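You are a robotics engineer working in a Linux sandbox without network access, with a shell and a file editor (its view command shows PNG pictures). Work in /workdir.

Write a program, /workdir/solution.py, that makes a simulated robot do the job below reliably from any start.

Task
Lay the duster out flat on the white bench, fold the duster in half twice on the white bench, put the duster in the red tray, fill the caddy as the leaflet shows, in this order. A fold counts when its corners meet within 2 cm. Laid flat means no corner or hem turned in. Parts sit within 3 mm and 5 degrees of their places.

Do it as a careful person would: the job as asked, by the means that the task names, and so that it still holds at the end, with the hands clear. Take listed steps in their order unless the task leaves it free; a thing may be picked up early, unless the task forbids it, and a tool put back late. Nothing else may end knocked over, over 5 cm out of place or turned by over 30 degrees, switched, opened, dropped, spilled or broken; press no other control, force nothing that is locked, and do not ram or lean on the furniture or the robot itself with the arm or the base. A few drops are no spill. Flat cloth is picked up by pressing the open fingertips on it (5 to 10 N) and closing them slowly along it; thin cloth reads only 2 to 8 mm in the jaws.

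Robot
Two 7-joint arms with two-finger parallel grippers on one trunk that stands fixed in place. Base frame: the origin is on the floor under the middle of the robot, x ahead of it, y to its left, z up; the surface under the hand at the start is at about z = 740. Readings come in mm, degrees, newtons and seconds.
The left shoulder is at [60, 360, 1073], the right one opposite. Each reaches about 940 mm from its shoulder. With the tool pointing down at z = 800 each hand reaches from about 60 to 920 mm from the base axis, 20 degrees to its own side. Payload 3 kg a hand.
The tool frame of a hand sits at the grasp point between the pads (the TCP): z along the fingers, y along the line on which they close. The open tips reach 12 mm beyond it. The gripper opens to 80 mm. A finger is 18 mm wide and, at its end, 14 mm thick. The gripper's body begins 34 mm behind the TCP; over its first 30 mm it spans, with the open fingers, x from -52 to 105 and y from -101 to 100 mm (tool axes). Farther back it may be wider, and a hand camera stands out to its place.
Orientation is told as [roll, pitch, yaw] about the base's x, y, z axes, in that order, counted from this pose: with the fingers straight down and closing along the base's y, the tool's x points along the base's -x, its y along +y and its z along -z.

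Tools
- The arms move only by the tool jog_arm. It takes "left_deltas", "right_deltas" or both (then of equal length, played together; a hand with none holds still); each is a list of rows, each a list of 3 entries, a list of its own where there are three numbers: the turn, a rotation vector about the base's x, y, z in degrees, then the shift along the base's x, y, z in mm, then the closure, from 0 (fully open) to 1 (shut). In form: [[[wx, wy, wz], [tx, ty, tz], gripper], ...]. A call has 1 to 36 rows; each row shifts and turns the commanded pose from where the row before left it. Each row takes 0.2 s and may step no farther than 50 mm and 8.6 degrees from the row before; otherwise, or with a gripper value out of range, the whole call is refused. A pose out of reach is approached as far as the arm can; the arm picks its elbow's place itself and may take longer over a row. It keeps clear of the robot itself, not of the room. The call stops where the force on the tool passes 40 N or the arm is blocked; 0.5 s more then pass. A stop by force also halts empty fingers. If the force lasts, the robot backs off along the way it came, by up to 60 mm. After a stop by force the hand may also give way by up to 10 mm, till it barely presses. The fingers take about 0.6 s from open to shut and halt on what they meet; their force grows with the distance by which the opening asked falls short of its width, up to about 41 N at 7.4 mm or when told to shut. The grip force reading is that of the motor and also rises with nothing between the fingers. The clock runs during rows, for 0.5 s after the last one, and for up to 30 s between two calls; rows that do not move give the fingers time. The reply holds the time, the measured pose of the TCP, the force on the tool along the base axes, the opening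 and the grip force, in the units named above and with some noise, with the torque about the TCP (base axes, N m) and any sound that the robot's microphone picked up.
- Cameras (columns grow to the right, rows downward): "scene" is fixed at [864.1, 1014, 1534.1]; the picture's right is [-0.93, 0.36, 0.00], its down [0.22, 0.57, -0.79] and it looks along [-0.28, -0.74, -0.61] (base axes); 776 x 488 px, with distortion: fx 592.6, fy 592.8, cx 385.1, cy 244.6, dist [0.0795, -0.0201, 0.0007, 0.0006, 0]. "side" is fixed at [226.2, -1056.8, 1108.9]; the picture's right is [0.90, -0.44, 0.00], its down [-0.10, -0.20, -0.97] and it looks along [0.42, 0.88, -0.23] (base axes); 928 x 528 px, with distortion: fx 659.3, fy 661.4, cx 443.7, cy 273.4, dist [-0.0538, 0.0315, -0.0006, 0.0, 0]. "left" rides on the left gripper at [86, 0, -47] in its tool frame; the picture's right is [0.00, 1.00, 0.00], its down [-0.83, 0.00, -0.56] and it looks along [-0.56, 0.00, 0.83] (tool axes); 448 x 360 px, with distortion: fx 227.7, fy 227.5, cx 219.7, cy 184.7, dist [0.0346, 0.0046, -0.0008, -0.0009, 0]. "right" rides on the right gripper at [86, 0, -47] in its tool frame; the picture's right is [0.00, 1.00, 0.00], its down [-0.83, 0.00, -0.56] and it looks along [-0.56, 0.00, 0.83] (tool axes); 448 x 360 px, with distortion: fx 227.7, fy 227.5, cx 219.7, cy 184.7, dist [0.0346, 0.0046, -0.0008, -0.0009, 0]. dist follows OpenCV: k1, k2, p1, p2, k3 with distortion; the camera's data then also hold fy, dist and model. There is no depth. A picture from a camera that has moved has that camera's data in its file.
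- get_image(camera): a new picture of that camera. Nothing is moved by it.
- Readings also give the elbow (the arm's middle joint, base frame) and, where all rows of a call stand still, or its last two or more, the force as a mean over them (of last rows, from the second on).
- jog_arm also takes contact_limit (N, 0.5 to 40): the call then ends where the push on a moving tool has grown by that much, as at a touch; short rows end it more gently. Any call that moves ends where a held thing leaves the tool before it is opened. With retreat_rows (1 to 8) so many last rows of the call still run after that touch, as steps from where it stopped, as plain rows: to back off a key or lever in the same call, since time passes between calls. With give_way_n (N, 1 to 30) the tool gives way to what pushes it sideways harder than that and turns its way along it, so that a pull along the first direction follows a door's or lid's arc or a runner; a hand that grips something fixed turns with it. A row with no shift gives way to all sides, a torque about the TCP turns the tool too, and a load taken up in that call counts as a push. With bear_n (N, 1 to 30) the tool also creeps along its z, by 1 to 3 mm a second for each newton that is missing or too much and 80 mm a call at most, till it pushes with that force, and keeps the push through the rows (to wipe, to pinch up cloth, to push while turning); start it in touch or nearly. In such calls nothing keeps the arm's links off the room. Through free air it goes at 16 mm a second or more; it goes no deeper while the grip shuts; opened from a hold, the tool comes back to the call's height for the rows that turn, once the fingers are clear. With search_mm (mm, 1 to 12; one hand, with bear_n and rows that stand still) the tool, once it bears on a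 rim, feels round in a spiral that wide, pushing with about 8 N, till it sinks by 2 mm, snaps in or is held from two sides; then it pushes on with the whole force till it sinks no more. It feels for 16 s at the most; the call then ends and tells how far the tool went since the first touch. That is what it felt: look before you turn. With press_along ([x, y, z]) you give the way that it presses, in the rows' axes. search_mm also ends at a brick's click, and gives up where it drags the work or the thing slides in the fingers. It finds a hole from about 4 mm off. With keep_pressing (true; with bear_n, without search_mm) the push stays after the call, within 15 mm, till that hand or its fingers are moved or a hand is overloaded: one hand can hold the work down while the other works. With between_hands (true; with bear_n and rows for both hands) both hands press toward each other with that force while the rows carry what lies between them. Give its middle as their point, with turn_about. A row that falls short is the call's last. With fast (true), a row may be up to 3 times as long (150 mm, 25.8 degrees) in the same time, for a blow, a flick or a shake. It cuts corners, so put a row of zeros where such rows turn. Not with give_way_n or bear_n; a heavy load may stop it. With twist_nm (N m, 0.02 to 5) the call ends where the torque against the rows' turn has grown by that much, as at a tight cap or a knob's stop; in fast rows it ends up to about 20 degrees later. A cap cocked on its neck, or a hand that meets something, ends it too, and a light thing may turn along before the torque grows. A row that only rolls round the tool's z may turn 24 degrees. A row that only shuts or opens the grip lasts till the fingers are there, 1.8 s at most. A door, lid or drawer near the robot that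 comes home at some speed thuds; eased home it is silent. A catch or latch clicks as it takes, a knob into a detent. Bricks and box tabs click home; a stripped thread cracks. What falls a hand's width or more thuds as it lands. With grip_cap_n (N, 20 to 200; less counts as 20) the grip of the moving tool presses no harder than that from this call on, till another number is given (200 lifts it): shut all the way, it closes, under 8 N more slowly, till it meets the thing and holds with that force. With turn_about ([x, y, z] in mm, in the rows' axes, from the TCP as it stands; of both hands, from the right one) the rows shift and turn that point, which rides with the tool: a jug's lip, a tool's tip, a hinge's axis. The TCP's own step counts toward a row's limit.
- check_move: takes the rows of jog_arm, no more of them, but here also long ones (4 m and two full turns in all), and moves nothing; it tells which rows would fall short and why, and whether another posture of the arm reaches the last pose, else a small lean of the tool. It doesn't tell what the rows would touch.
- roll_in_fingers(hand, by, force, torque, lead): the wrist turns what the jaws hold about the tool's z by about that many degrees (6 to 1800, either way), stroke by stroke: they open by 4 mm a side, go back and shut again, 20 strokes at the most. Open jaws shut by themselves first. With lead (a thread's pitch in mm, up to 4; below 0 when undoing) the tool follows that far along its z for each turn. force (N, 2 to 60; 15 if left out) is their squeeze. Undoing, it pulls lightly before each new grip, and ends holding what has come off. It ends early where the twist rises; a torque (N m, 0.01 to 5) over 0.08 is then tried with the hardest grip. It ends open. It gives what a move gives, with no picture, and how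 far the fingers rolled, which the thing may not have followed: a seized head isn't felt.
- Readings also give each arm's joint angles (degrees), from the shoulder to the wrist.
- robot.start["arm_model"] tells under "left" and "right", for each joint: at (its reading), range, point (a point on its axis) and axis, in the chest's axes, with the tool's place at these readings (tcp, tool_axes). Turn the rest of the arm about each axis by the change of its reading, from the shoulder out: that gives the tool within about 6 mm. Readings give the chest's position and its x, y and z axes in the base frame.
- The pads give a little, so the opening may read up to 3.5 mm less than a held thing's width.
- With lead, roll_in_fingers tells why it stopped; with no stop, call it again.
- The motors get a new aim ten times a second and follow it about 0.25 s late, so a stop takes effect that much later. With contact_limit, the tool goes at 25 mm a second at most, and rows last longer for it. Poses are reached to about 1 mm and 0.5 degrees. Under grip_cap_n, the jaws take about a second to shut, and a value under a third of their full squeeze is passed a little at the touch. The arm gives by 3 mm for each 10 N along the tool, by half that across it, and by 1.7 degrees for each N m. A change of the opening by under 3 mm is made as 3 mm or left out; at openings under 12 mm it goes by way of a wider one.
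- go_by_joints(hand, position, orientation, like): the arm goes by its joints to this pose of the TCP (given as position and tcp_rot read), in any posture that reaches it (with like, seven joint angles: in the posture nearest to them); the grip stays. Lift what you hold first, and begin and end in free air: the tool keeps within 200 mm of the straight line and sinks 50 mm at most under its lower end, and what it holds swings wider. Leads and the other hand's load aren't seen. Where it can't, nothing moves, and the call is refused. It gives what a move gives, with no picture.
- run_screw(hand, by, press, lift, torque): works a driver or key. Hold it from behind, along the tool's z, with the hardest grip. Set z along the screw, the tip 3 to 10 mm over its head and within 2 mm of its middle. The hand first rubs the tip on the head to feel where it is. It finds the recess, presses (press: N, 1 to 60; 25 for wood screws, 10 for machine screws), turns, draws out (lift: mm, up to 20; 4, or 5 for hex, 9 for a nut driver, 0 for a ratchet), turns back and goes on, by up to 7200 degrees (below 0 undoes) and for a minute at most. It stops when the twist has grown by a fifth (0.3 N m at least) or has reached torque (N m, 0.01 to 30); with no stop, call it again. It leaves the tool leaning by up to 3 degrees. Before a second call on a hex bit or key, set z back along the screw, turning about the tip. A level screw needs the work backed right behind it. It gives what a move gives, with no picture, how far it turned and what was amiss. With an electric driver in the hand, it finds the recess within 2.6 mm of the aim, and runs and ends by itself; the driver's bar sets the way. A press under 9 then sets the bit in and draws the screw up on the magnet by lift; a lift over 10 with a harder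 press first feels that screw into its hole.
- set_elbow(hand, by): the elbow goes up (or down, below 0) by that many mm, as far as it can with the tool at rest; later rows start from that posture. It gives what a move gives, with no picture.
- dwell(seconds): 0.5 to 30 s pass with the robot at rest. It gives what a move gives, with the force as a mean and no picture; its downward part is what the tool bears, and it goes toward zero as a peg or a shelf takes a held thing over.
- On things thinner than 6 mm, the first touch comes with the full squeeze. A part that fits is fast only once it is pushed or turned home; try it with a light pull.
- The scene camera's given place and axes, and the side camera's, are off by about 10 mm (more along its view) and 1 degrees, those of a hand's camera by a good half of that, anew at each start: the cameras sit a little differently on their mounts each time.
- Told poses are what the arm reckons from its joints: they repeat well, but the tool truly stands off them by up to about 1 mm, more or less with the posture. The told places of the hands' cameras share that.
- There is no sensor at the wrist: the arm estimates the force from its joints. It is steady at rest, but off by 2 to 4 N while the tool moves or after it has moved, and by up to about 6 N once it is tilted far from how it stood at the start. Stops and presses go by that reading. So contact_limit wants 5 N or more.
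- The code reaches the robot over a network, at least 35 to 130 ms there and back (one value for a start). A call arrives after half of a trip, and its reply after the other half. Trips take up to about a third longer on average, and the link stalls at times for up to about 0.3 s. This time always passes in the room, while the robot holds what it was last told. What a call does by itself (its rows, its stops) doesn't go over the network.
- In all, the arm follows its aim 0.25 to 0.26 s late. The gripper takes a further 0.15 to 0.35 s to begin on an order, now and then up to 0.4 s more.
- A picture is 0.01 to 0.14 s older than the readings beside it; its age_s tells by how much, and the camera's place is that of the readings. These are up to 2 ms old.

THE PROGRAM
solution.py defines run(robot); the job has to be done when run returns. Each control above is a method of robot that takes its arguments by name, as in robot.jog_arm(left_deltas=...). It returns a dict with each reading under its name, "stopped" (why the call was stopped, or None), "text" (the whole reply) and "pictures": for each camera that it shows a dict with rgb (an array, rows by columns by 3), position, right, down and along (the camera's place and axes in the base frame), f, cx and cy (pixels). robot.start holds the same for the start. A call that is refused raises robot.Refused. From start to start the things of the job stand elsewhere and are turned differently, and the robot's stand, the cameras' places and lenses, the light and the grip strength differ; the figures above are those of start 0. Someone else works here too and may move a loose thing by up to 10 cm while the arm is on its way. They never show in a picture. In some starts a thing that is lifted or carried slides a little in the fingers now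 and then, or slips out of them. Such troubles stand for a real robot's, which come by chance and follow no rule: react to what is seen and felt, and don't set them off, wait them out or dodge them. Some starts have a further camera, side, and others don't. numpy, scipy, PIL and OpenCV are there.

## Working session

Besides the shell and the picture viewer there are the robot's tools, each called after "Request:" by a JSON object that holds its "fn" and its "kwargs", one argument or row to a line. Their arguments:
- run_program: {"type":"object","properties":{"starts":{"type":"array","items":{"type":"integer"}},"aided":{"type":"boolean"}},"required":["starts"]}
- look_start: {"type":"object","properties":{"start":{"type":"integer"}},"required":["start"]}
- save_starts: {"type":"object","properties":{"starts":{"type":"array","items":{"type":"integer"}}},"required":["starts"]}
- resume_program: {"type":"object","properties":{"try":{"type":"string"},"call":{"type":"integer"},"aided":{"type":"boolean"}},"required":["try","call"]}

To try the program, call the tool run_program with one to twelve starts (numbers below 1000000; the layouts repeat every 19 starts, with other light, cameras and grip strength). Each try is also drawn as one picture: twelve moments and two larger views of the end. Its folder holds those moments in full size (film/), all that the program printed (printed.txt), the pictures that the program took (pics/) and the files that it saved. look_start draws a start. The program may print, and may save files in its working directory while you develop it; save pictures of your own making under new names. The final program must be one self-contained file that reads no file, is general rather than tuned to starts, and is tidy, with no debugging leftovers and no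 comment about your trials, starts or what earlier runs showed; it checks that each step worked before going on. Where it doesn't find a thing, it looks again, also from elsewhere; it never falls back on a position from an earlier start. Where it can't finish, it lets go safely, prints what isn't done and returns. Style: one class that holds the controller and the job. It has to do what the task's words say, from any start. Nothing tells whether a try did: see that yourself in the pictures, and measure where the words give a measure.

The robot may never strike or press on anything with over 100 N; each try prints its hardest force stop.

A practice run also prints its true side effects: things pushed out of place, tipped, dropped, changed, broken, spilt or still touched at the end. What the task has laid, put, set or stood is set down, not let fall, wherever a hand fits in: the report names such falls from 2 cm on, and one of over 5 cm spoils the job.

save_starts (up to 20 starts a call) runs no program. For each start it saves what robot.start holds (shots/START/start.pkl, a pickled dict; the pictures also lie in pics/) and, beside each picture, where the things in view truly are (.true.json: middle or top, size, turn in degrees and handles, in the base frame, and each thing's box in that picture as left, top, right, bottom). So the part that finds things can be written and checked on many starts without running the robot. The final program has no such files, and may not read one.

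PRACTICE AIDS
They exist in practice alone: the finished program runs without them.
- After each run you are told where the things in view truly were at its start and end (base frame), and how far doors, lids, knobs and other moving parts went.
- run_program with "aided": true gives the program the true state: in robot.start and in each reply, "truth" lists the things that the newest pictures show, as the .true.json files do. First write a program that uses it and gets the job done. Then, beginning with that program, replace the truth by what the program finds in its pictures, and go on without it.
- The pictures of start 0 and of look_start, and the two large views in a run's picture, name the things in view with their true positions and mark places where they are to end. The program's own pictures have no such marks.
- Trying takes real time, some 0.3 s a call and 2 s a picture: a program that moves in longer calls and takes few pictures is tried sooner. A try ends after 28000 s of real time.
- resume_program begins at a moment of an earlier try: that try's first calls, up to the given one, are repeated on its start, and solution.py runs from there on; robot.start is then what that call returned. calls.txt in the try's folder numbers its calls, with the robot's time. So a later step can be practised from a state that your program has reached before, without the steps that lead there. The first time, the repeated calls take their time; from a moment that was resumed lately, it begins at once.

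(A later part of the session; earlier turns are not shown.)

View /workdir/v/a.png

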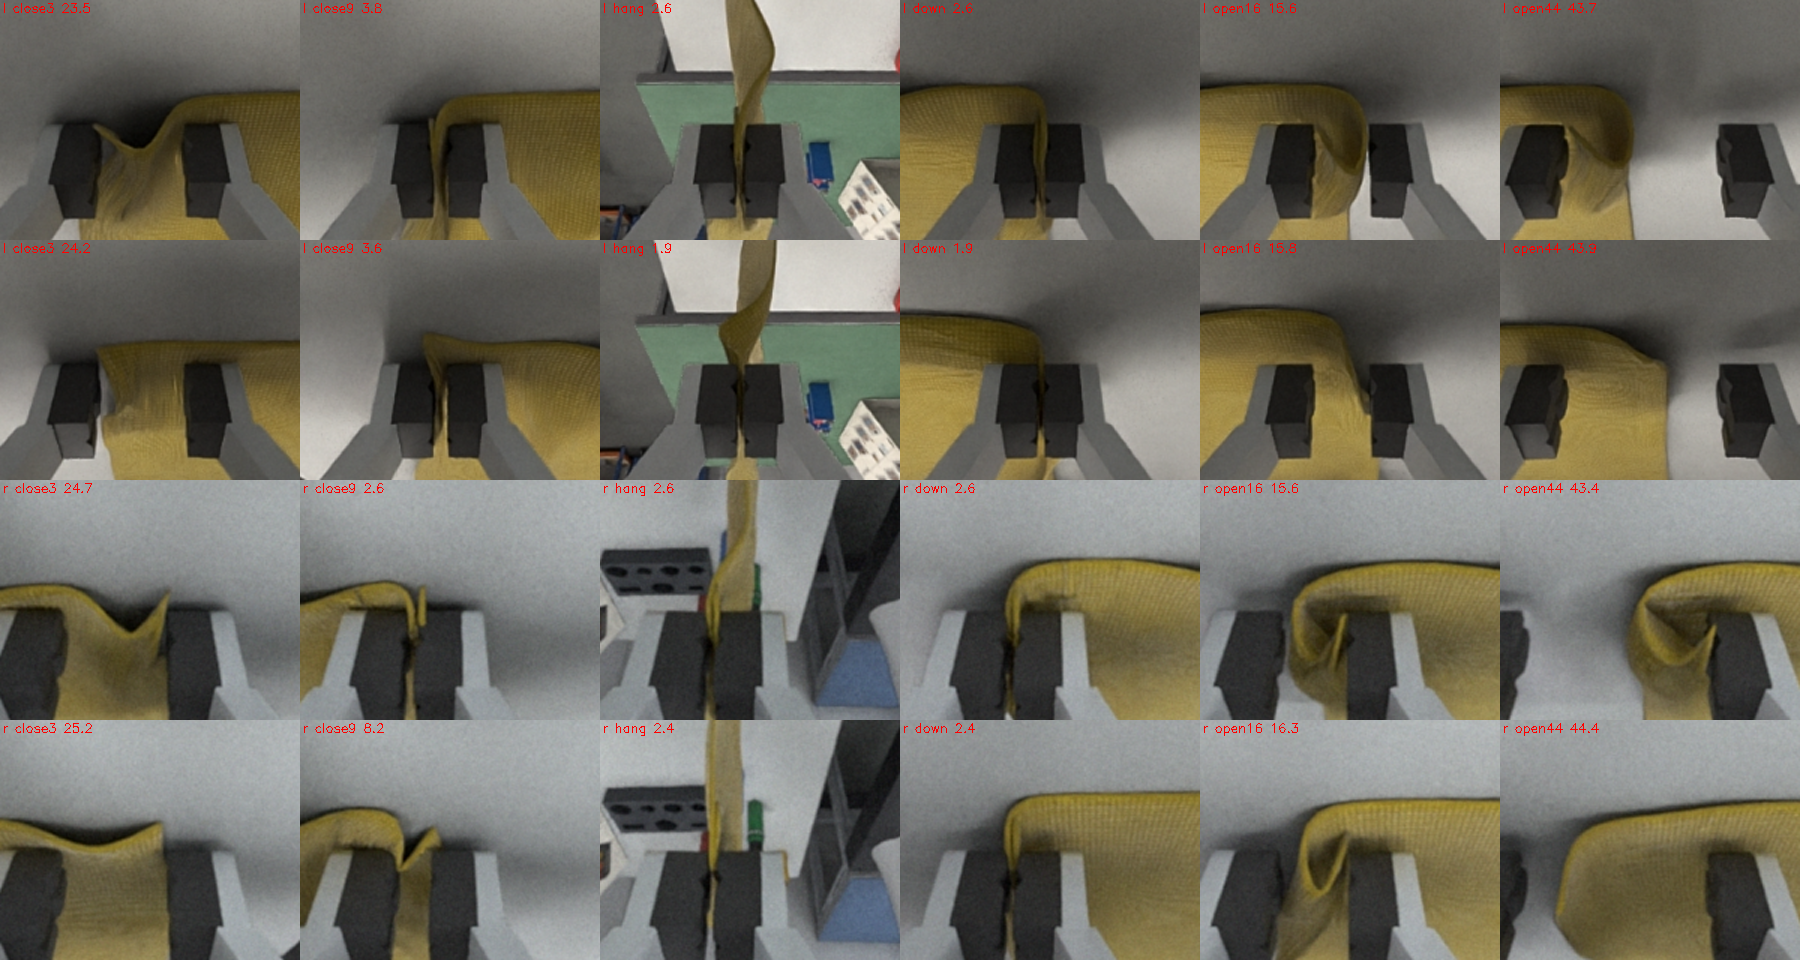

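```bash
cd /workdir && wc -l src/*.py && cat src/a_head.py src/b_motion.py
```

```text
  187 src/a_head.py
  132 src/b_motion.py
  199 src/c_see.py
  159 src/d_survey.py
   81 src/e_shape.py
  310 src/f_cloth.py
  197 src/g_caddy.py
   50 src/h_main.py
 1315 total
import math
from itertools import permutations, product, zip_longest

import cv2
import numpy as np
from scipy.optimize import least_squares
from scipy.spatial import cKDTree
from scipy.spatial.transform import Rotation

HANDS = ('left', 'right')
UP = np.array([0.0, 0.0, 1.0])
AHEAD = np.array([1.0, 0.0, 0.0])
ACROSS = np.array([0.0, 1.0, 0.0])
STILL = np.zeros(3)
FINGERS_DOWN = np.diag([-1.0, 1.0, -1.0])
SHOULDER = {'left': np.array([60.0, 360.0, 1073.0]), 'right': np.array([60.0, -360.0, 1073.0])}
MID_YAW = {'left': -45.0, 'right': 45.0}
CAMERA = np.array([86.0, 0.0, -47.0])
HAND_BOXES = [((-21, -102, -125), (21, 102, -34)), ((-53, -18, -110), (-21, 18, -46)),
              ((21, -17, -110), (110, 17, -49)), ((-70, -70, -230), (47, 70, -108))]
CLEAR_ROWS = 245
BENCH = 740.0
TOUCH = BENCH + 14.0
BENCH_DEPTH = 680.0
BENCH_WIDTH = 1180.0
SIDE = 333.0
FLOOR = 4.0
RIM = 34.0


def unit(v):
    v = np.asarray(v, float)
    return v / (np.linalg.norm(v, axis=-1, keepdims=True) + 1e-12)


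def at(p, z):
    return np.array([p[0], p[1], z], float)


def gap(a, b):
    return math.hypot(a[0] - b[0], a[1] - b[1])


def heading(v):
    return math.degrees(math.atan2(v[1], v[0]))


def ray(degrees):
    return np.array([math.cos(math.radians(degrees)), math.sin(math.radians(degrees)), 0.0])


def wrap(degrees, period=360.0):
    return (degrees + period / 2) % period - period / 2


def spin(vector):
    return Rotation.from_rotvec(np.array(vector, float), degrees=True).as_matrix()


def facing(out, lean=0.0):
    """Fingers down, the camera on the side `out`, the hand leaning that way by `lean`."""
    out = unit(at(out, 0))
    return spin(lean * np.cross(UP, out)) @ spin((heading(out) - 180) * UP) @ FINGERS_DOWN


def posed(points, pose):
    """Points of a thing that stands on the bench at pose (x, y, yaw)."""
    return points @ spin(pose[2] * UP).T + at(pose, BENCH)


def evenly(points, spacing):
    """Evenly spaced points, counter-clockwise, along a closed line in the plane."""
    if cv2.contourArea(points.astype(np.float32), True) < 0:
        points = points[::-1]
    closed = np.vstack([points, points[:1]])
    run = np.r_[0, np.cumsum(np.linalg.norm(np.diff(closed, axis=0), axis=1))]
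    marks = np.arange(spacing / 2, run[-1], spacing)
    return np.column_stack([np.interp(marks, run, closed[:, 0]), np.interp(marks, run, closed[:, 1]), np.zeros(len(marks))])


def tiers(top, *stack):
    """A thing made of tiers (height reached, length, breadth or 0 if round, tone) with the tone of its top.

    A tone is brightness, redness and yellowness against the bench. The result holds points that span the
    thing's hull, points that cover its skin, and marks: place, normal, tone and the area that each stands for."""
    hull, skin, marks, floor = [], [], [], 0.0
    for height, length, breadth, tone in stack:
        half = np.array([length, breadth or length, 0]) / 2
        if breadth:
            rim = [half * (x, y, 0) for x, y in ((1, 1), (-1, 1), (-1, -1), (1, -1))]
            faces = [(half * (ray(a) + ray(a + 90) * s), ray(a), abs(half @ ray(a + 90)) * 2 / 3) for a in range(0, 360, 90) for s in (-0.6, 0, 0.6)]
        else:
            rim = [half * ray(a) for a in range(0, 360, 15)]
            faces = [(half * ray(a), ray(a), length * math.pi / 12) for a in range(0, 360, 30)]
        hull += [p + z * UP for p in rim for z in (floor, height)]
        count = max(1, round((height - floor) / 16))
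        around = np.vstack([evenly(np.array(rim)[:, :2], 7 + length / 20), rim if breadth else rim[:1]])
        skin += [around + z * UP for z in np.linspace(height, floor, count, endpoint=False)]
        for z in floor + (np.arange(count) + 0.5) * (height - floor) / count:
            marks += [np.r_[p + z * UP, normal, tone, width * (height - floor) / count] for p, normal, width in faces]
        floor = height
    if length > 100:
        spots = [STILL] + [(x, y, 0) for x in np.linspace(-0.92, 0.92, 7) for y in (-0.88, 0, 0.88)]
    else:
        spots = [STILL] + [ray(a) * 0.55 for a in range(0, 360, 60)]
    lid = [np.r_[half * p + floor * UP, UP, top, 4 * half[0] * half[1] / len(spots)] for p in spots]
    skin += [around * share + floor * UP for share in ((0.25, 0.5, 0.75) if length > 100 else (0.4,))]
    return {'hull': np.array(hull), 'skin': np.vstack(skin), 'marks': np.array(lid + marks), 'height': floor,
            'round': not stack[0][2], 'girth': stack[0][1], 'neck': length}


def stance(thing, tip=STILL, seated=False):
    """The thing turned by `tip` and set on the bench or in its pocket, ringed by marks that must not look like it."""
    turn = spin(tip)
    hull, marks = thing['hull'] @ turn.T, thing['marks'].copy()
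    origin = -at((hull.max(0) + hull.min(0)) / 2, hull[:, 2].min() - FLOOR * seated)
    hull += origin
    marks[:, :3], marks[:, 3:6] = marks[:, :3] @ turn.T + origin, marks[:, 3:6] @ turn.T
    lit = np.maximum(marks[:, 5], 0) - thing['marks'][:, 5]
    marks[:, 6] += 0.5 * lit
    marks[:, 7:9] *= 1 + 0.3 * lit[:, None]
    marks = marks[marks[:, 2] >= RIM * seated]
    colour = np.hypot(marks[:, 7], marks[:, 8])
    tone = marks[np.argmax(colour + 0.1 * (marks[:, 5] > 0.7)), 6:9]
    outline = cv2.convexHull(hull[:, :2].astype(np.float32))[:, 0]
    outline = evenly(outline, cv2.arcLength(outline, True) / 20)
    outward = np.cross(unit(np.roll(outline, -1, 0) - np.roll(outline, 1, 0)), UP)
    ring = [np.r_[at(p + out * 9, hull[:, 2].max()), out, tone, -1] for p, out in zip(outline, outward)]
    upright = not np.any(tip)
    key = marks[np.hypot(marks[:, 0], marks[:, 1]) < 25]
    return dict(thing, hull=hull, skin=thing['skin'] @ turn.T + origin, marks=np.vstack([marks] + ring * (not seated)),
                key=key[::1 + len(key) // 14], turn=turn, origin=origin, upright=upright,
                yaws=[0] if upright and thing['round'] else range(0, 180 if upright else 360, 15))


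def leaflet():
    """The leaflet's leaning face about the orange disc in its plan view, with points that fill its bulk."""
    dark, paper, orange = (-1.3, 0, 0), (-0.05, 0.01, 0.02), (-0.6, 0.25, 0.22)
    spots = [(0, 35, orange), (-10, 35, orange), (10, 35, orange), (-214, 60, orange), (-57, 35, (-1.0, 0.22, 0.11)), (-228, 85, (-1.0, -0.08, -0.2))]
    spots += [(u, z, dark) for u, z in ((-75, 58), (-30, 58), (35, 58), (75, 58), (-75, 20), (75, 20), (-40, 99), (43, 99), (-160, 33))]
    spots += [(u, z, paper) for u, z in ((-95, 25), (-95, 90), (94, 25), (94, 90), (-40, 7), (50, 7), (-270, 15), (-125, 100))]
    marks = np.array([np.r_[u, 0.54 * z, z, 0, -0.88, 0.47, tone, 1] for u, z, tone in spots])
    face = [(u, 0.54 * z, z) for u in np.linspace(-312, 108, 22) for z in np.linspace(0, 265, 16)]
    prop = [(u, y, z) for u in (-312, 108) for y in np.linspace(0, 193, 9) for z in np.linspace(0, 265, 9) if y > 0.54 * z]
    return {'marks': marks, 'key': marks[:1], 'skin': np.array(face + prop), 'yaws': range(-120, -59, 5)}


REST = {'left': (np.array([420.0, 230.0, 1080.0]), facing(ACROSS)), 'right': (np.array([430.0, -450.0, 1080.0]), facing(-ACROSS))}
TRAY = stance(tiers((-0.5, 0.31, 0.16), (24, 243, 243, (-0.9, 0.33, 0.17))))
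TRAY_WALLS = TRAY['skin'][np.abs(TRAY['skin'][:, :2]).max(1) > 115]
CADDY = stance(tiers((-0.95, 0, -0.015), (34, 210, 128, (-1.5, 0, 0))))
LEAFLET = leaflet()
PARTS = {
    'loupe': tiers((-0.22, -0.048, -0.065), (40, 29, 0, (-0.55, 0, 0)), (58, 30, 0, (-1.25, 0, 0))),
    'can': tiers((-0.9, 0, 0), (64, 34, 0, (-1.05, -0.14, 0.04)), (76, 34, 0, (-0.9, -0.06, 0.02)),
                 (88, 34, 0, (-1.15, -0.16, 0.04)), (108, 30, 0, (-1.3, 0, 0))),
    'tube': tiers((0.2, 0, 0.01), (65, 26, 0, (-0.38, 0, 0.01)), (82, 26, 0, (-0.75, 0, 0)), (102, 27, 0, (-0.32, 0, 0.01))),
    'bottle': tiers((0.19, 0, 0.01), (82, 40, 0, (-0.9, -0.06, -0.16)), (105, 22, 0, (-0.4, 0, 0))),
    'pot': tiers((-0.24, 0.24, 0.24), (20, 44, 0, (-0.9, 0.2, 0.18)), (38, 44, 0, (-0.82, 0.1, 0.1)), (60, 45, 0, (-0.72, 0.26, 0.24))),
    'block': tiers((-0.68, 0.27, 0.15), (65, 44, 20, (-1.1, 0.24, 0.125))),
    'brush': tiers((-0.2, 0.08, 0.19), (66, 30, 16, (-0.72, 0.075, 0.23)), (82, 27, 10, (-0.75, 0.09, 0.24))),
}
POCKETS = {'loupe': (79.2, 34), 'can': (27.5, 34), 'tube': (-22.5, 34), 'bottle': (-76, 34),
           'brush': (70, -34), 'pot': (0, -33.5), 'block': (-70, -34)}
UPRIGHT = {name: stance(part) for name, part in PARTS.items()}
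LYING = {name: [stance(part, tip) for tip in [(0, 90, 0), (90, 0, 0)][:2 - part['round']]] for name, part in PARTS.items()}
SEATED = {name: stance(part, seated=True) for name, part in PARTS.items()}


class GiveUp(Exception):
    pass


class Job:
    def __init__(self, robot):
        self.robot = robot
        self.now = robot.start
        self.closure = {h: 0.0 if self.width(h) > 70 else 1 - self.width(h) / 80 for h in HANDS}
        self.mount = {h: np.zeros(6) for h in HANDS}
        self.things = {}
        self.misses = dict.fromkeys(PARTS, 0)
        self.near_edge = self.right_edge = self.zone = self.parking = self.tray_home = None
        self.luck = np.random.default_rng(0)

    def note(self, *words):
        pass


    # ---------------------------------------------------------------- motion

    def place(self, hand):
        return np.array(self.now[hand + '_position'], float)

    def turn(self, hand):
        return Rotation.from_euler('xyz', self.now[hand + '_tcp_rot'], degrees=True).as_matrix() @ FINGERS_DOWN

    def width(self, hand):
        return float(self.now[hand + '_grip_width'])

    def load(self, hand):
        return float(self.now[hand + '_wrist_force'][2])

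    def holds(self, hand):
        return self.closure[hand] > 0.99 and self.width(hand) > 0.8

    @staticmethod
    def split(hand, place, turn):
        """Tilt and yaw of a pose, the yaw counted so that the wrist never winds past its ends."""
        axis = np.cross(-UP, turn[:, 2])
        tilt = unit(axis) * math.degrees(math.atan2(np.linalg.norm(axis), -turn[2, 2]))
        middle = heading(place - SHOULDER[hand]) + MID_YAW[hand]
        return tilt, middle + wrap(heading(-(spin(-tilt) @ turn)[:, 0]) - middle)

    def wound(self, hand, place, turn):
        """How many degrees the wrist stands from the middle of its range at this pose."""
        return abs(self.split(hand, place, turn)[1] - heading(place - SHOULDER[hand]) - MID_YAW[hand])

    def rows(self, ways, step, swing=8.3):
        """Rows along straight legs through (place, turn, closure) marks; None keeps a value."""
        ways = {h: w if isinstance(w, list) else [w] for h, w in ways.items()}
        last = {h: (self.place(h), self.turn(h), self.closure[h]) for h in ways}
        rows = {h: [] for h in ways}
        for marks in zip_longest(*ways.values(), fillvalue=()):
            legs, count = {}, 1
            for hand, mark in zip(ways, marks):
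                start = last[hand]
                end = tuple(s if m is None else m for m, s in zip(mark + (None,) * 3, start))
                (tilt0, yaw0), (tilt1, yaw1) = self.split(hand, *start[:2]), self.split(hand, *end[:2])
                legs[hand] = (start, end, tilt0, yaw0, tilt1, yaw1)
                angle = math.hypot(np.linalg.norm(tilt1 - tilt0) + 0.3 * abs(yaw1 - yaw0), yaw1 - yaw0)
                count = max(count, math.ceil(np.linalg.norm(end[0] - start[0]) / step), math.ceil(angle / swing))
            for hand, (start, end, tilt0, yaw0, tilt1, yaw1) in legs.items():
                before = start[1]
                for share in np.arange(1, count + 1) / count:
                    turn = spin(tilt0 + (tilt1 - tilt0) * share) @ spin((yaw0 + (yaw1 - yaw0) * share) * UP) @ FINGERS_DOWN
                    rows[hand].append([Rotation.from_matrix(turn @ before.T).as_rotvec(degrees=True).tolist(),
                                       ((end[0] - start[0]) / count).tolist(),
                                       float(start[2] + (end[2] - start[2]) * share)])
                    before = turn
                last[hand] = end
        return rows, last

    def jog(self, rows, **options):
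        """Plays rows; tells whether they ran to their end."""
        for first in range(0, len(next(iter(rows.values()))), 36):
            part = {h: r[first:first + 36] for h, r in rows.items()}
            self.now = self.robot.jog_arm(**{h + '_deltas': r for h, r in part.items()}, **options)
            for hand, played in part.items():
                self.closure[hand] = played[-1][2]
            if self.now['stopped']:
                self.note('STOP', self.now['stopped'][:90], self.place(hand).round(), self.now[hand + '_wrist_force'])
                return False
        return True

    def move(self, ways, step=45.0, rest=0, **options):
        """Moves the hands together through their marks; tells whether they all arrived."""
        rows, goal = self.rows(ways, step)
        for hand in rows:
            rows[hand] += [[[0, 0, 0], [0, 0, 0], float(goal[hand][2])]] * rest
        if not self.jog(rows, **options):
            return False
        arrived = all(np.linalg.norm(self.place(h) - goal[h][0]) < 9 and
                      Rotation.from_matrix(self.turn(h) @ goal[h][1].T).magnitude() < 0.06 for h in rows)
        self.note(*(() if arrived else ('SHORT', {h: (self.place(h).round().tolist(), goal[h][0].round().tolist()) for h in rows}, [t[t.find('row'):][:150] for t in self.now['text'].split('\n') if 'out of reach' in t])))
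        return arrived

    def reachable(self, ways):
        rows = self.rows(ways, 300.0, 50.0)[0]
        try:
            text = self.robot.check_move(**{h + '_deltas': r[:36] for h, r in rows.items()})['text']
        except self.robot.Refused:
            return False
        self.note(*(('NOREACH', text[:170]) if 'fall short' in text else ()))
        return 'fall short' not in text

    def shift(self, steps, **options):
        return self.move({h: (self.place(h) + s,) for h, s in steps.items()}, **options)

    def jaws(self, widths, count=1, **options):
        return self.jog({h: [[[0, 0, 0], [0, 0, 0], 1 - w / 80]] * count for h, w in widths.items()}, **options)

    def risen(self, hand, level):
        return (at(self.place(hand), max(self.place(hand)[2], level)),)

    def unwind(self, hand):
        """Brings an arm whose elbow or wrist has wandered off back to its plain posture, at its resting place."""
        joints = self.now[hand + '_joint angles']
        self.note(hand, 'joints', np.round(joints).tolist())
        if max(abs(joints[2]), abs(joints[4])) < 50:
            return
        place, turn = REST[hand]
        side = 1 if hand == 'right' else -1
        bearing, yaw = heading(place - SHOULDER[hand]), self.split(hand, place, turn)[1]
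        self.move({hand: self.risen(hand, 1080)})
        try:
            self.now = self.robot.go_by_joints(hand=hand, position=place.tolist(),
                                               orientation=Rotation.from_matrix(turn @ FINGERS_DOWN).as_euler('xyz', degrees=True).tolist(),
                                               like=[side * bearing, -20, 0, 135, 0, 65, side * (bearing - yaw)])
        except self.robot.Refused:
            self.move({hand: REST[hand]})
        self.note(hand, 'unwound', np.round(self.now[hand + '_joint angles']).tolist())

    def skins(self, *left_out):
        return np.vstack([posed(thing['skin'], pose) for name, (thing, pose) in self.things.items() if name not in left_out])

    @staticmethod
    def clearance(place, turn, opening, points, fingers=1.0):
        """The least distance between a hand at this pose and these points or the bench; the fingers' is weighted."""
        jaw = opening / 2
        boxes = HAND_BOXES + [((-9, -jaw - 15, -12), (9, jaw + 15, 12)), ((-11, -jaw - 25, -34), (11, jaw + 25, -12))]
        local = (points - place) @ turn
        local = local[np.abs(local).max(1) < 300]
        least = min(weight * np.linalg.norm(np.maximum(0, np.maximum(low - local, local - high)), axis=1).min(initial=100)
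                    for (low, high), weight in zip(boxes, (1, 1, 1, 1, fingers, fingers)))
        return min(least, min(place[2] + np.minimum(low * turn[2], high * turn[2]).sum() for low, high in HAND_BOXES) - BENCH + 10)

    @staticmethod
    def in_range(hand, place, turn):
        return 260 < np.linalg.norm((place - 207 * turn[:, 2] - SHOULDER[hand])[:2]) < 786
```

```bash
cd /workdir && cat src/f_cloth.py
```

```text
    # ---------------------------------------------------------------- handling cloth

    @staticmethod
    def out_for(hand, place, closing):
        """The side for the camera, across the closing line, that leaves the wrist the most play."""
        out = np.cross(UP, unit(closing))
        return -out if out @ ray(heading(place - SHOULDER[hand]) + MID_YAW[hand]) > 0 else out

    def workable(self, hand, place, turn, opening=50):
        return (self.in_range(hand, place, turn) and place[0] > self.near_edge + 8 and place[1] > self.right_edge + 8 and
                self.clearance(at(place, TOUCH), turn, opening, self.skins('tray')) > 12 and
                self.clearance(at(place, TOUCH), turn, opening, posed(TRAY_WALLS, self.things['tray'][1])) > 3)

    @staticmethod
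    def descent(spots):
        """The ways down to just over each hand's (place, turn, drift)."""
        return {h: [(at(place + at(turn[:, 0], 0) * 25 * (len(spots) - 1), 930), turn, 0.375), (at(place, 830),), (at(place, TOUCH + 24),)]
                for h, (place, turn, _) in spots.items()}

    def pinch(self, spots):
        """Presses the open fingertips on the cloth and gathers it; each tool goes along its drift while it shuts."""
        self.move({h: self.risen(h, 930) for h in spots})
        if not self.move(self.descent(spots), rest=2):
            return False
        wanted = {h: np.clip(self.load(h), -5, 5) + self.push for h in spots}
        self.move({h: [(at(place, TOUCH + 7),), (at(place, TOUCH + 3),), (at(place, TOUCH),)] for h, (place, _, _) in spots.items()}, 9, rest=2)
        for _ in range(4):
            self.note('press', {h: (self.place(h)[2], round(self.load(h) - wanted[h], 1)) for h in spots})
            if all(abs(self.load(h) - wanted[h]) < 2 for h in spots):
                break
            self.shift({h: UP * np.clip(0.28 * (self.load(h) - wanted[h]), -3, 4) for h in spots}, rest=2)
        self.jog({h: [[[0, 0, 0], (drift / 6 * (k < 7)).tolist(), min(1.0, 0.375 + k / 9.6)] for k in range(1, 10)]
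                  for h, (_, _, drift) in spots.items()})
        self.note('closed', {h: (self.place(h)[2], round(self.load(h) - wanted[h], 1)) for h in spots})
        self.move({h: (self.place(h) + 20 * UP, None, 1.0) for h in spots})
        self.note('pinched', {h: self.width(h) for h in spots})
        if all(self.holds(h) for h in spots):
            return True
        self.shift({h: -12 * UP for h in spots})
        self.let_go({h: -drift for h, (_, _, drift) in spots.items()})
        return False

    def let_go(self, drifts, opening=44.0):
        self.jog({h: [[[0, 0, 0], (drift / 4 * (k < 5)).tolist(), 1 - opening / 80 * min(1, k / 4)] for k in range(1, 7)]
                  for h, drift in drifts.items()})
        self.shift({h: 70 * UP for h in drifts})

    @staticmethod
    def line(left, right):
        """The middle, course and span of the line from the right hand to the left."""
        return (left + right) / 2, 100 + wrap(heading(left - right) - 100), gap(left, right)

    def carriage(self, left, right, stations, lean):
        """The ways that take both hands from these places through (middle, course, span) stations, cloth unstrained."""
        ways, last = {h: [] for h in HANDS}, self.line(left, right)
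        for station in stations:
            for share in np.linspace(0, 1, 2 + int(abs(station[1] - last[1]) / 14))[1:]:
                middle, course, span = (a + (b - a) * share for a, b in zip(last, station))
                for hand, out in zip(HANDS, (ray(course), -ray(course))):
                    ways[hand].append((middle + out * span / 2, facing(out, lean)))
            last = station
        return ways

    def carry(self, stations, lean, step):
        done = self.move(self.carriage(self.place('left'), self.place('right'), stations, lean), step)
        return done and all(self.holds(h) for h in HANDS)

    def can_carry(self, spots, stations, lean):
        ways = self.carriage(spots['left'][0], spots['right'][0], stations, lean)
        return self.reachable({h: down + ways[h] for h, down in self.descent(spots).items()})

    def trail(self, hand, top=1215.0):
        """Lets the duster hang from one hand and draws it over the bench, so that a corner trails."""
        here = self.place(hand)
        if hand == 'right' and gap(self.things['tray'][1], self.parking) < 40:
            start, end, out = self.zone + (-120, 70, 0), self.zone + (105, -215, 0), ray(-50)
        else:
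            start, end, out = self.zone + (-110, 60, 0), self.zone + (90, 90, 0), ACROSS if hand == 'left' else -ACROSS
        aside = at((here[0], min(here[1], self.zone[1] + 10)), max(here[2], 830))
        self.move({hand: [(aside,), (at(start + (40, -30, 0), top - 70), facing(out)), (at(start, top),)]}, rest=1)
        self.move({hand: [(at(start + (end - start) * 0.8, 850),), (at(end, 772),)]}, 35)
        self.let_go({hand: STILL})
        return end

    def set_down(self):
        """Lays the duster on the bench with one hand after a two-handed carry has gone wrong."""
        holder = next((h for h in ('right', 'left') if self.holds(h)), None)
        self.note('set_down', holder)
        for hand in HANDS:
            if hand != holder:
                self.jaws({hand: 50}, 2)
                self.move({hand: [self.risen(hand, 1000), REST[hand]]})
        if holder:
            self.trail(holder, 1130.0)

    # ---------------------------------------------------------------- laying the duster flat

    def draw_out(self, outline, last_hold):
        """Lifts the duster by the tip that lies farthest from `last_hold`; returns where it was let go, or None."""
        middle, holds = outline.mean(0), []
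        for index in range(0, len(outline), 3):
            inward = unit(outline[np.linalg.norm(outline - outline[index], axis=1) < 50].mean(0) - outline[index] +
                          np.cross(UP, outline[(index + 8) % len(outline)] - outline[index - 8]) * 0.2)
            place = outline[index] + inward * 18
            if self.depth_in(outline, place + inward * 20) > 5:
                worth = gap(place, middle) + 0.3 * (middle[1] - place[1]) if last_hold is None else gap(place, last_hold)
                holds.append((worth + self.luck.uniform(0, 6), place, facing(self.out_for('right', place, inward)), inward * 25))
        for _, *spot in sorted(holds, key=lambda hold: -hold[0]):
            if self.workable('right', *spot[:2]) and self.reachable(self.descent({'right': spot})):
                self.note('draw_out', spot[0].round())
                return self.trail('right') if self.pinch({'right': spot}) else None
        return None

    def hand_spots(self, ends, inward):
        """Where both hands take hold at two (point, margin, inset) ends of a line, if they can."""
        ends = ends if 25 < heading(ends[0][0] - ends[1][0]) % 360 < 205 else ends[::-1]
        out, spots = unit(ends[0][0] - ends[1][0]), {}
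        for hand, (point, margin, inset), way in zip(HANDS, ends, (out, -out)):
            place = point - way * margin + inward * inset
            turns = [facing(way, lean) for lean in ((10, 0, 20, 26) if gap(ends[0][0], ends[1][0]) - ends[0][1] - ends[1][1] > 210 else (20,))]
            turn = next((t for t in turns if self.workable(hand, place, t)), None)
            if turn is None:
                return None
            spots[hand] = place, turn, inward * 25
        return spots

    def whole_hems(self, outline):
        """Pairs of square corners that have a whole hem between them, each with its worth."""
        spread = self.spread(outline)
        corners = [c for c in self.corners(outline) if 62 < c['angle'] < 118 and spread > 0.55]
        for a, b in permutations(corners, 2):
            length, course = gap(a['tip'], b['tip']), heading(b['tip'] - a['tip'])
            between = np.roll(outline, -a['index'], 0)[:(b['index'] - a['index']) % len(outline)]
            skew = abs(wrap(heading(a['on']) - course)), abs(wrap(heading(-b['back']) - course))
            if SIDE - 50 < length < SIDE + 15 and max(skew) < 25 and np.abs(np.cross(ray(course), between - a['tip'])[:, 2]).max() < 32:
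                flaws = sum(abs(c['angle'] - 90) / 2 + max(0, 70 - c['run']) / 4 + c['blunt'] for c in (a, b))
                inward = ray(course + 90)
                worth = 58 + 120 * max(0.0, spread - 0.7) - abs(length - SIDE) / 2 - sum(skew) / 2 - flaws + 10 * (inward[0] - 1)
                yield worth, [(c['tip'],) + hold for c, hold in zip((a, b), self.hem_holds)], inward

    def part_hems(self, outline):
        """Long straight edges that trailed when the duster was last laid; of two layers only the upper is taken."""
        deep = self.deep if self.spread(outline) < 0.56 else (16, 8)
        for corner in self.corners(outline):
            for way in (-1, 1):
                run, along, _ = self.straight(outline, corner['index'], way, SIDE + 40, 10)
                inward = np.cross(UP, along * way)
                for length in np.arange(min(run, SIDE), 175 + deep[0], -25.0) if inward[0] > 0.2 and run < SIDE + 25 else ():
                    first = (corner['tip'], 25, 8) if corner['angle'] < 65 else (corner['tip'],) + deep
                    last = corner['tip'] + along * length
                    second = (last,) + deep if self.depth_in(outline, last - along * deep[0] + inward * (deep[1] + 25)) > 0 else (last, 25, 8)
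                    yield length + 25 * along[1] * -1, [first, second], inward

    def far_ends(self, outline):
        """Pairs of spots of the duster that lie far apart."""
        points = outline[::4]
        apart = np.triu(np.linalg.norm(points[:, None] - points[None], axis=2))
        for flat in np.argsort(-apart, axis=None)[:1500:3]:
            a, b = points[flat // len(points)], points[flat % len(points)]
            inside = min(self.depth_in(outline, p + unit(q - p) * 28) for p, q in ((a, b), (b, a)))
            if gap(a, b) > 270 and inside > 7:
                yield gap(a, b) + min(inside, 16), [(a, 28, 0), (b, 28, 0)], STILL

    def lay_route(self, span, reach):
        """Stations that draw the hanging duster over the bench's near edge and lay it down, and the hands' lean."""
        y, end = self.zone[1] + SIDE / 2 - 13 - max(span, 260) / 2, self.zone[0] + reach
        begin = max(end - 430, 265)
        marks = [(begin, 1110), (begin + 25, 1010), (end - 105, 835), (end - 12, 784), (end + 3, 777), (end, TOUCH + 7)]
        far = span < 230 or not self.in_range('left', np.array([end + 8, y + span / 2, TOUCH]), facing(ACROSS, 10))
        return [(np.array([x, y, z]), 90, span) for x, z in marks], 20 if far else 10

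    def lay_out(self, holds, kind):
        """Lifts the duster in both hands by the best of these holds and lays it out; tells whether one was tried."""
        checks, reach = 0, 100 if kind == 'ends' else SIDE / 2 - 30
        for worth, ends, inward in sorted(holds, key=lambda hold: -hold[0]):
            spots = self.hand_spots(ends, inward) if worth > 0 and checks < 6 else None
            if spots is None:
                continue
            middle, course, span = self.line(spots['left'][0], spots['right'][0])
            lift = [(at(middle + (self.zone - middle) * 0.4, 900), course, span), (at(self.zone - 60 * AHEAD, 1110), 90, span)]
            route, lean = self.lay_route(span, reach)
            checks += 1
            if not self.can_carry(spots, lift + route[:3] + route[-1:], lean):
                continue
            self.note('DO', kind, round(worth), [(e[0][:2].round().tolist(),) + e[1:] for e in ends], 'lean', lean)
            if self.pinch(spots):
                if self.carry(lift, lean, 45) and self.carry(*self.lay_route(self.take_up_slack(kind, ends), reach), 32):
                    self.laid(kind, ends)
                    self.let_go({h: 10 * AHEAD for h in HANDS})
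                else:
                    self.set_down()
            return True
        return False

    def take_up_slack(self, kind, ends):
        """The span at which the hands lay the duster; unless they hold a whole hem, it is felt out."""
        left, right = self.place('left'), self.place('right')
        if kind == 'hem':
            return SIDE - self.slack - ends[0][1] - ends[1][1]
        pull = unit(left - right) * max(0.0, (400 if kind == 'ends' else SIDE + 5 - ends[0][1] - ends[1][1]) - gap(left, right)) / 2
        if np.linalg.norm(pull) > 3:
            self.shift({'left': pull, 'right': -pull}, step=5, contact_limit=5)
        self.note('stretched', round(gap(self.place('left'), self.place('right'))))
        return gap(self.place('left'), self.place('right')) - (6 if self.now['stopped'] else 0)

    def flatten(self, outline):
        """Works the duster open, a look before each move, until it lies flat; returns its corners."""
        last_hold, draws, widest, stale = None, 0, 0.0, 0
        for _ in range(30):
            spread = self.spread(outline)
            square = self.sheet(outline, SIDE, SIDE, 9, 8) if spread > 0.85 else None
            if square is not None:
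                return square
            stale = stale + 1 if spread < min(widest + 0.04, 0.8) else 0
            widest = max(widest, spread)
            self.note('spread %.2f' % spread, 'stale', stale, 'draws', draws)
            if last_hold is not None:
                tongue = np.linalg.norm(outline - last_hold, axis=1).max()
                laid = (draws > 1 or tongue > 385) and self.lay_out(self.far_ends(outline), 'ends')
            else:
                laid = spread > 0.38 and stale < 2 and (self.lay_out(self.whole_hems(outline), 'hem') or
                                                        self.lay_out(self.part_hems(outline), 'edge') or
                                                        self.lay_out(self.far_ends(outline), 'ends'))
            if laid:
                last_hold, draws = None, 0
            else:
                last_hold, draws, widest = self.draw_out(outline, last_hold), draws + 1, 0.0
            outline = self.see_duster(self.zone if last_hold is None else self.zone + (0, -60, 0))
        raise GiveUp('the duster could not be laid flat')

    # ---------------------------------------------------------------- folding and stowing

    def fold(self, spots, goals):
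        """Takes hold of an edge and carries each hand in an arc to its goal; tells whether the edge was laid there."""
        def arc(hand, start):
            way = goals[hand] - at(start, 0)
            return [(at(start + way * share, TOUCH + rise), spin(np.cross(UP, unit(way)) * self.tilt * max(0.0, 2 * share - 1)) @ spots[hand][1])
                    for share, rise in self.arc]

        if not self.reachable({h: down + arc(h, spots[h][0]) for h, down in self.descent(spots).items()}) or not self.pinch(spots):
            return False
        if not (self.move({h: arc(h, self.place(h)) for h in spots}, 22) and all(self.holds(h) for h in spots)):
            self.set_down()
            return False
        self.let_go({h: unit(drift) * self.sweep for h, (_, _, drift) in spots.items()}, self.gape)
        return True

    @staticmethod
    def side_first(box, way):
        """The box's corners, counter-clockwise, beginning with the side that faces `way`."""
        return np.roll(box, -np.argmax((box + np.roll(box, -1, 0)) @ way), 0)

    def first_fold(self, square):
        """Lays the far hem on the near one with both hands."""
        far_right, far_left, near_left, near_right = self.side_first(square, AHEAD)
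        inward = unit(near_left + near_right - far_left - far_right)
        spots = self.hand_spots([(far_left,) + self.fold_hold, (far_right,) + self.fold_hold], inward)
        if spots is None:
            return False
        along = unit(near_left - near_right) * self.fold_hold[0]
        short = inward * (self.fold_hold[1] + self.short[0])
        return self.fold(spots, {'left': near_left - along - short, 'right': near_right + along - short})

    def second_fold(self, half):
        """Lays the right end on the left one with the right hand."""
        near_right, far_right, far_left, near_left = self.side_first(half, -ACROSS)
        start, end = near_right + (far_right - near_right) * self.share, near_left + (far_left - near_left) * self.share
        inward = unit(end - start)
        place = start + inward * self.fold_hold[1]
        return self.fold({'right': (place, facing(self.out_for('right', place, inward)), inward * 25)},
                         {'right': end - inward * (self.fold_hold[1] + self.short[1])})

    def fold_twice(self, square):
        """Folds the flat duster twice, looking after the first fold; returns where the packet should lie, or None."""
        if not self.first_fold(square):
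            return None
        half = self.sheet(self.see_duster(square.mean(0) - AHEAD * SIDE / 4, 380, 5), SIDE, 163, 12, 16)
        self.note('FOLD1', self.probe(ACROSS))
        if half is None or not self.second_fold(half):
            return None
        return half.mean(0) + ACROSS * SIDE / 4

    def draw_in(self, packet):
        """Draws the packet by its last fold over the tray's rim and into it."""
        spine = self.side_first(packet, -ACROSS)[:2].mean(0)
        inward = unit(packet.mean(0) - spine)
        place = spine + inward * 6
        turn = facing(self.out_for('right', place, inward))
        if not self.workable('right', place, turn) or not self.pinch({'right': (place, turn, inward * 25)}):
            return
        end, turn = at(self.things['tray'][1], 0) - ACROSS * 54, facing(self.out_for('right', place, ACROSS))
        route = [(at(end + back * ACROSS, z), turn) for back, z in self.stow_route if back < place[1] - end[1] or not back]
        self.move({'right': [(at(self.place('right') - 20 * ACROSS, route[0][0][2]),)] + route}, 18)
        self.let_go({'right': -ACROSS * 4}, 32)

    def stow(self, near):
        """Brings the tray beside the packet and lays the packet in it; tells whether it lies there well folded."""
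        for _ in range(4):
            outline = self.see_duster(near, 310, 9)
            packet = self.sheet(outline, 165, 165, 14, 18)
            self.note('PACKET', self.probe())
            if packet is None:
                return False
            if np.abs(outline - at(self.things['tray'][1], 0)).max() < 116:
                return True
            self.slide_tray(np.array([packet.mean(0)[0], self.parking[1], 0]))
            self.draw_in(packet)
            near = self.things['tray'][1]
        return False
```

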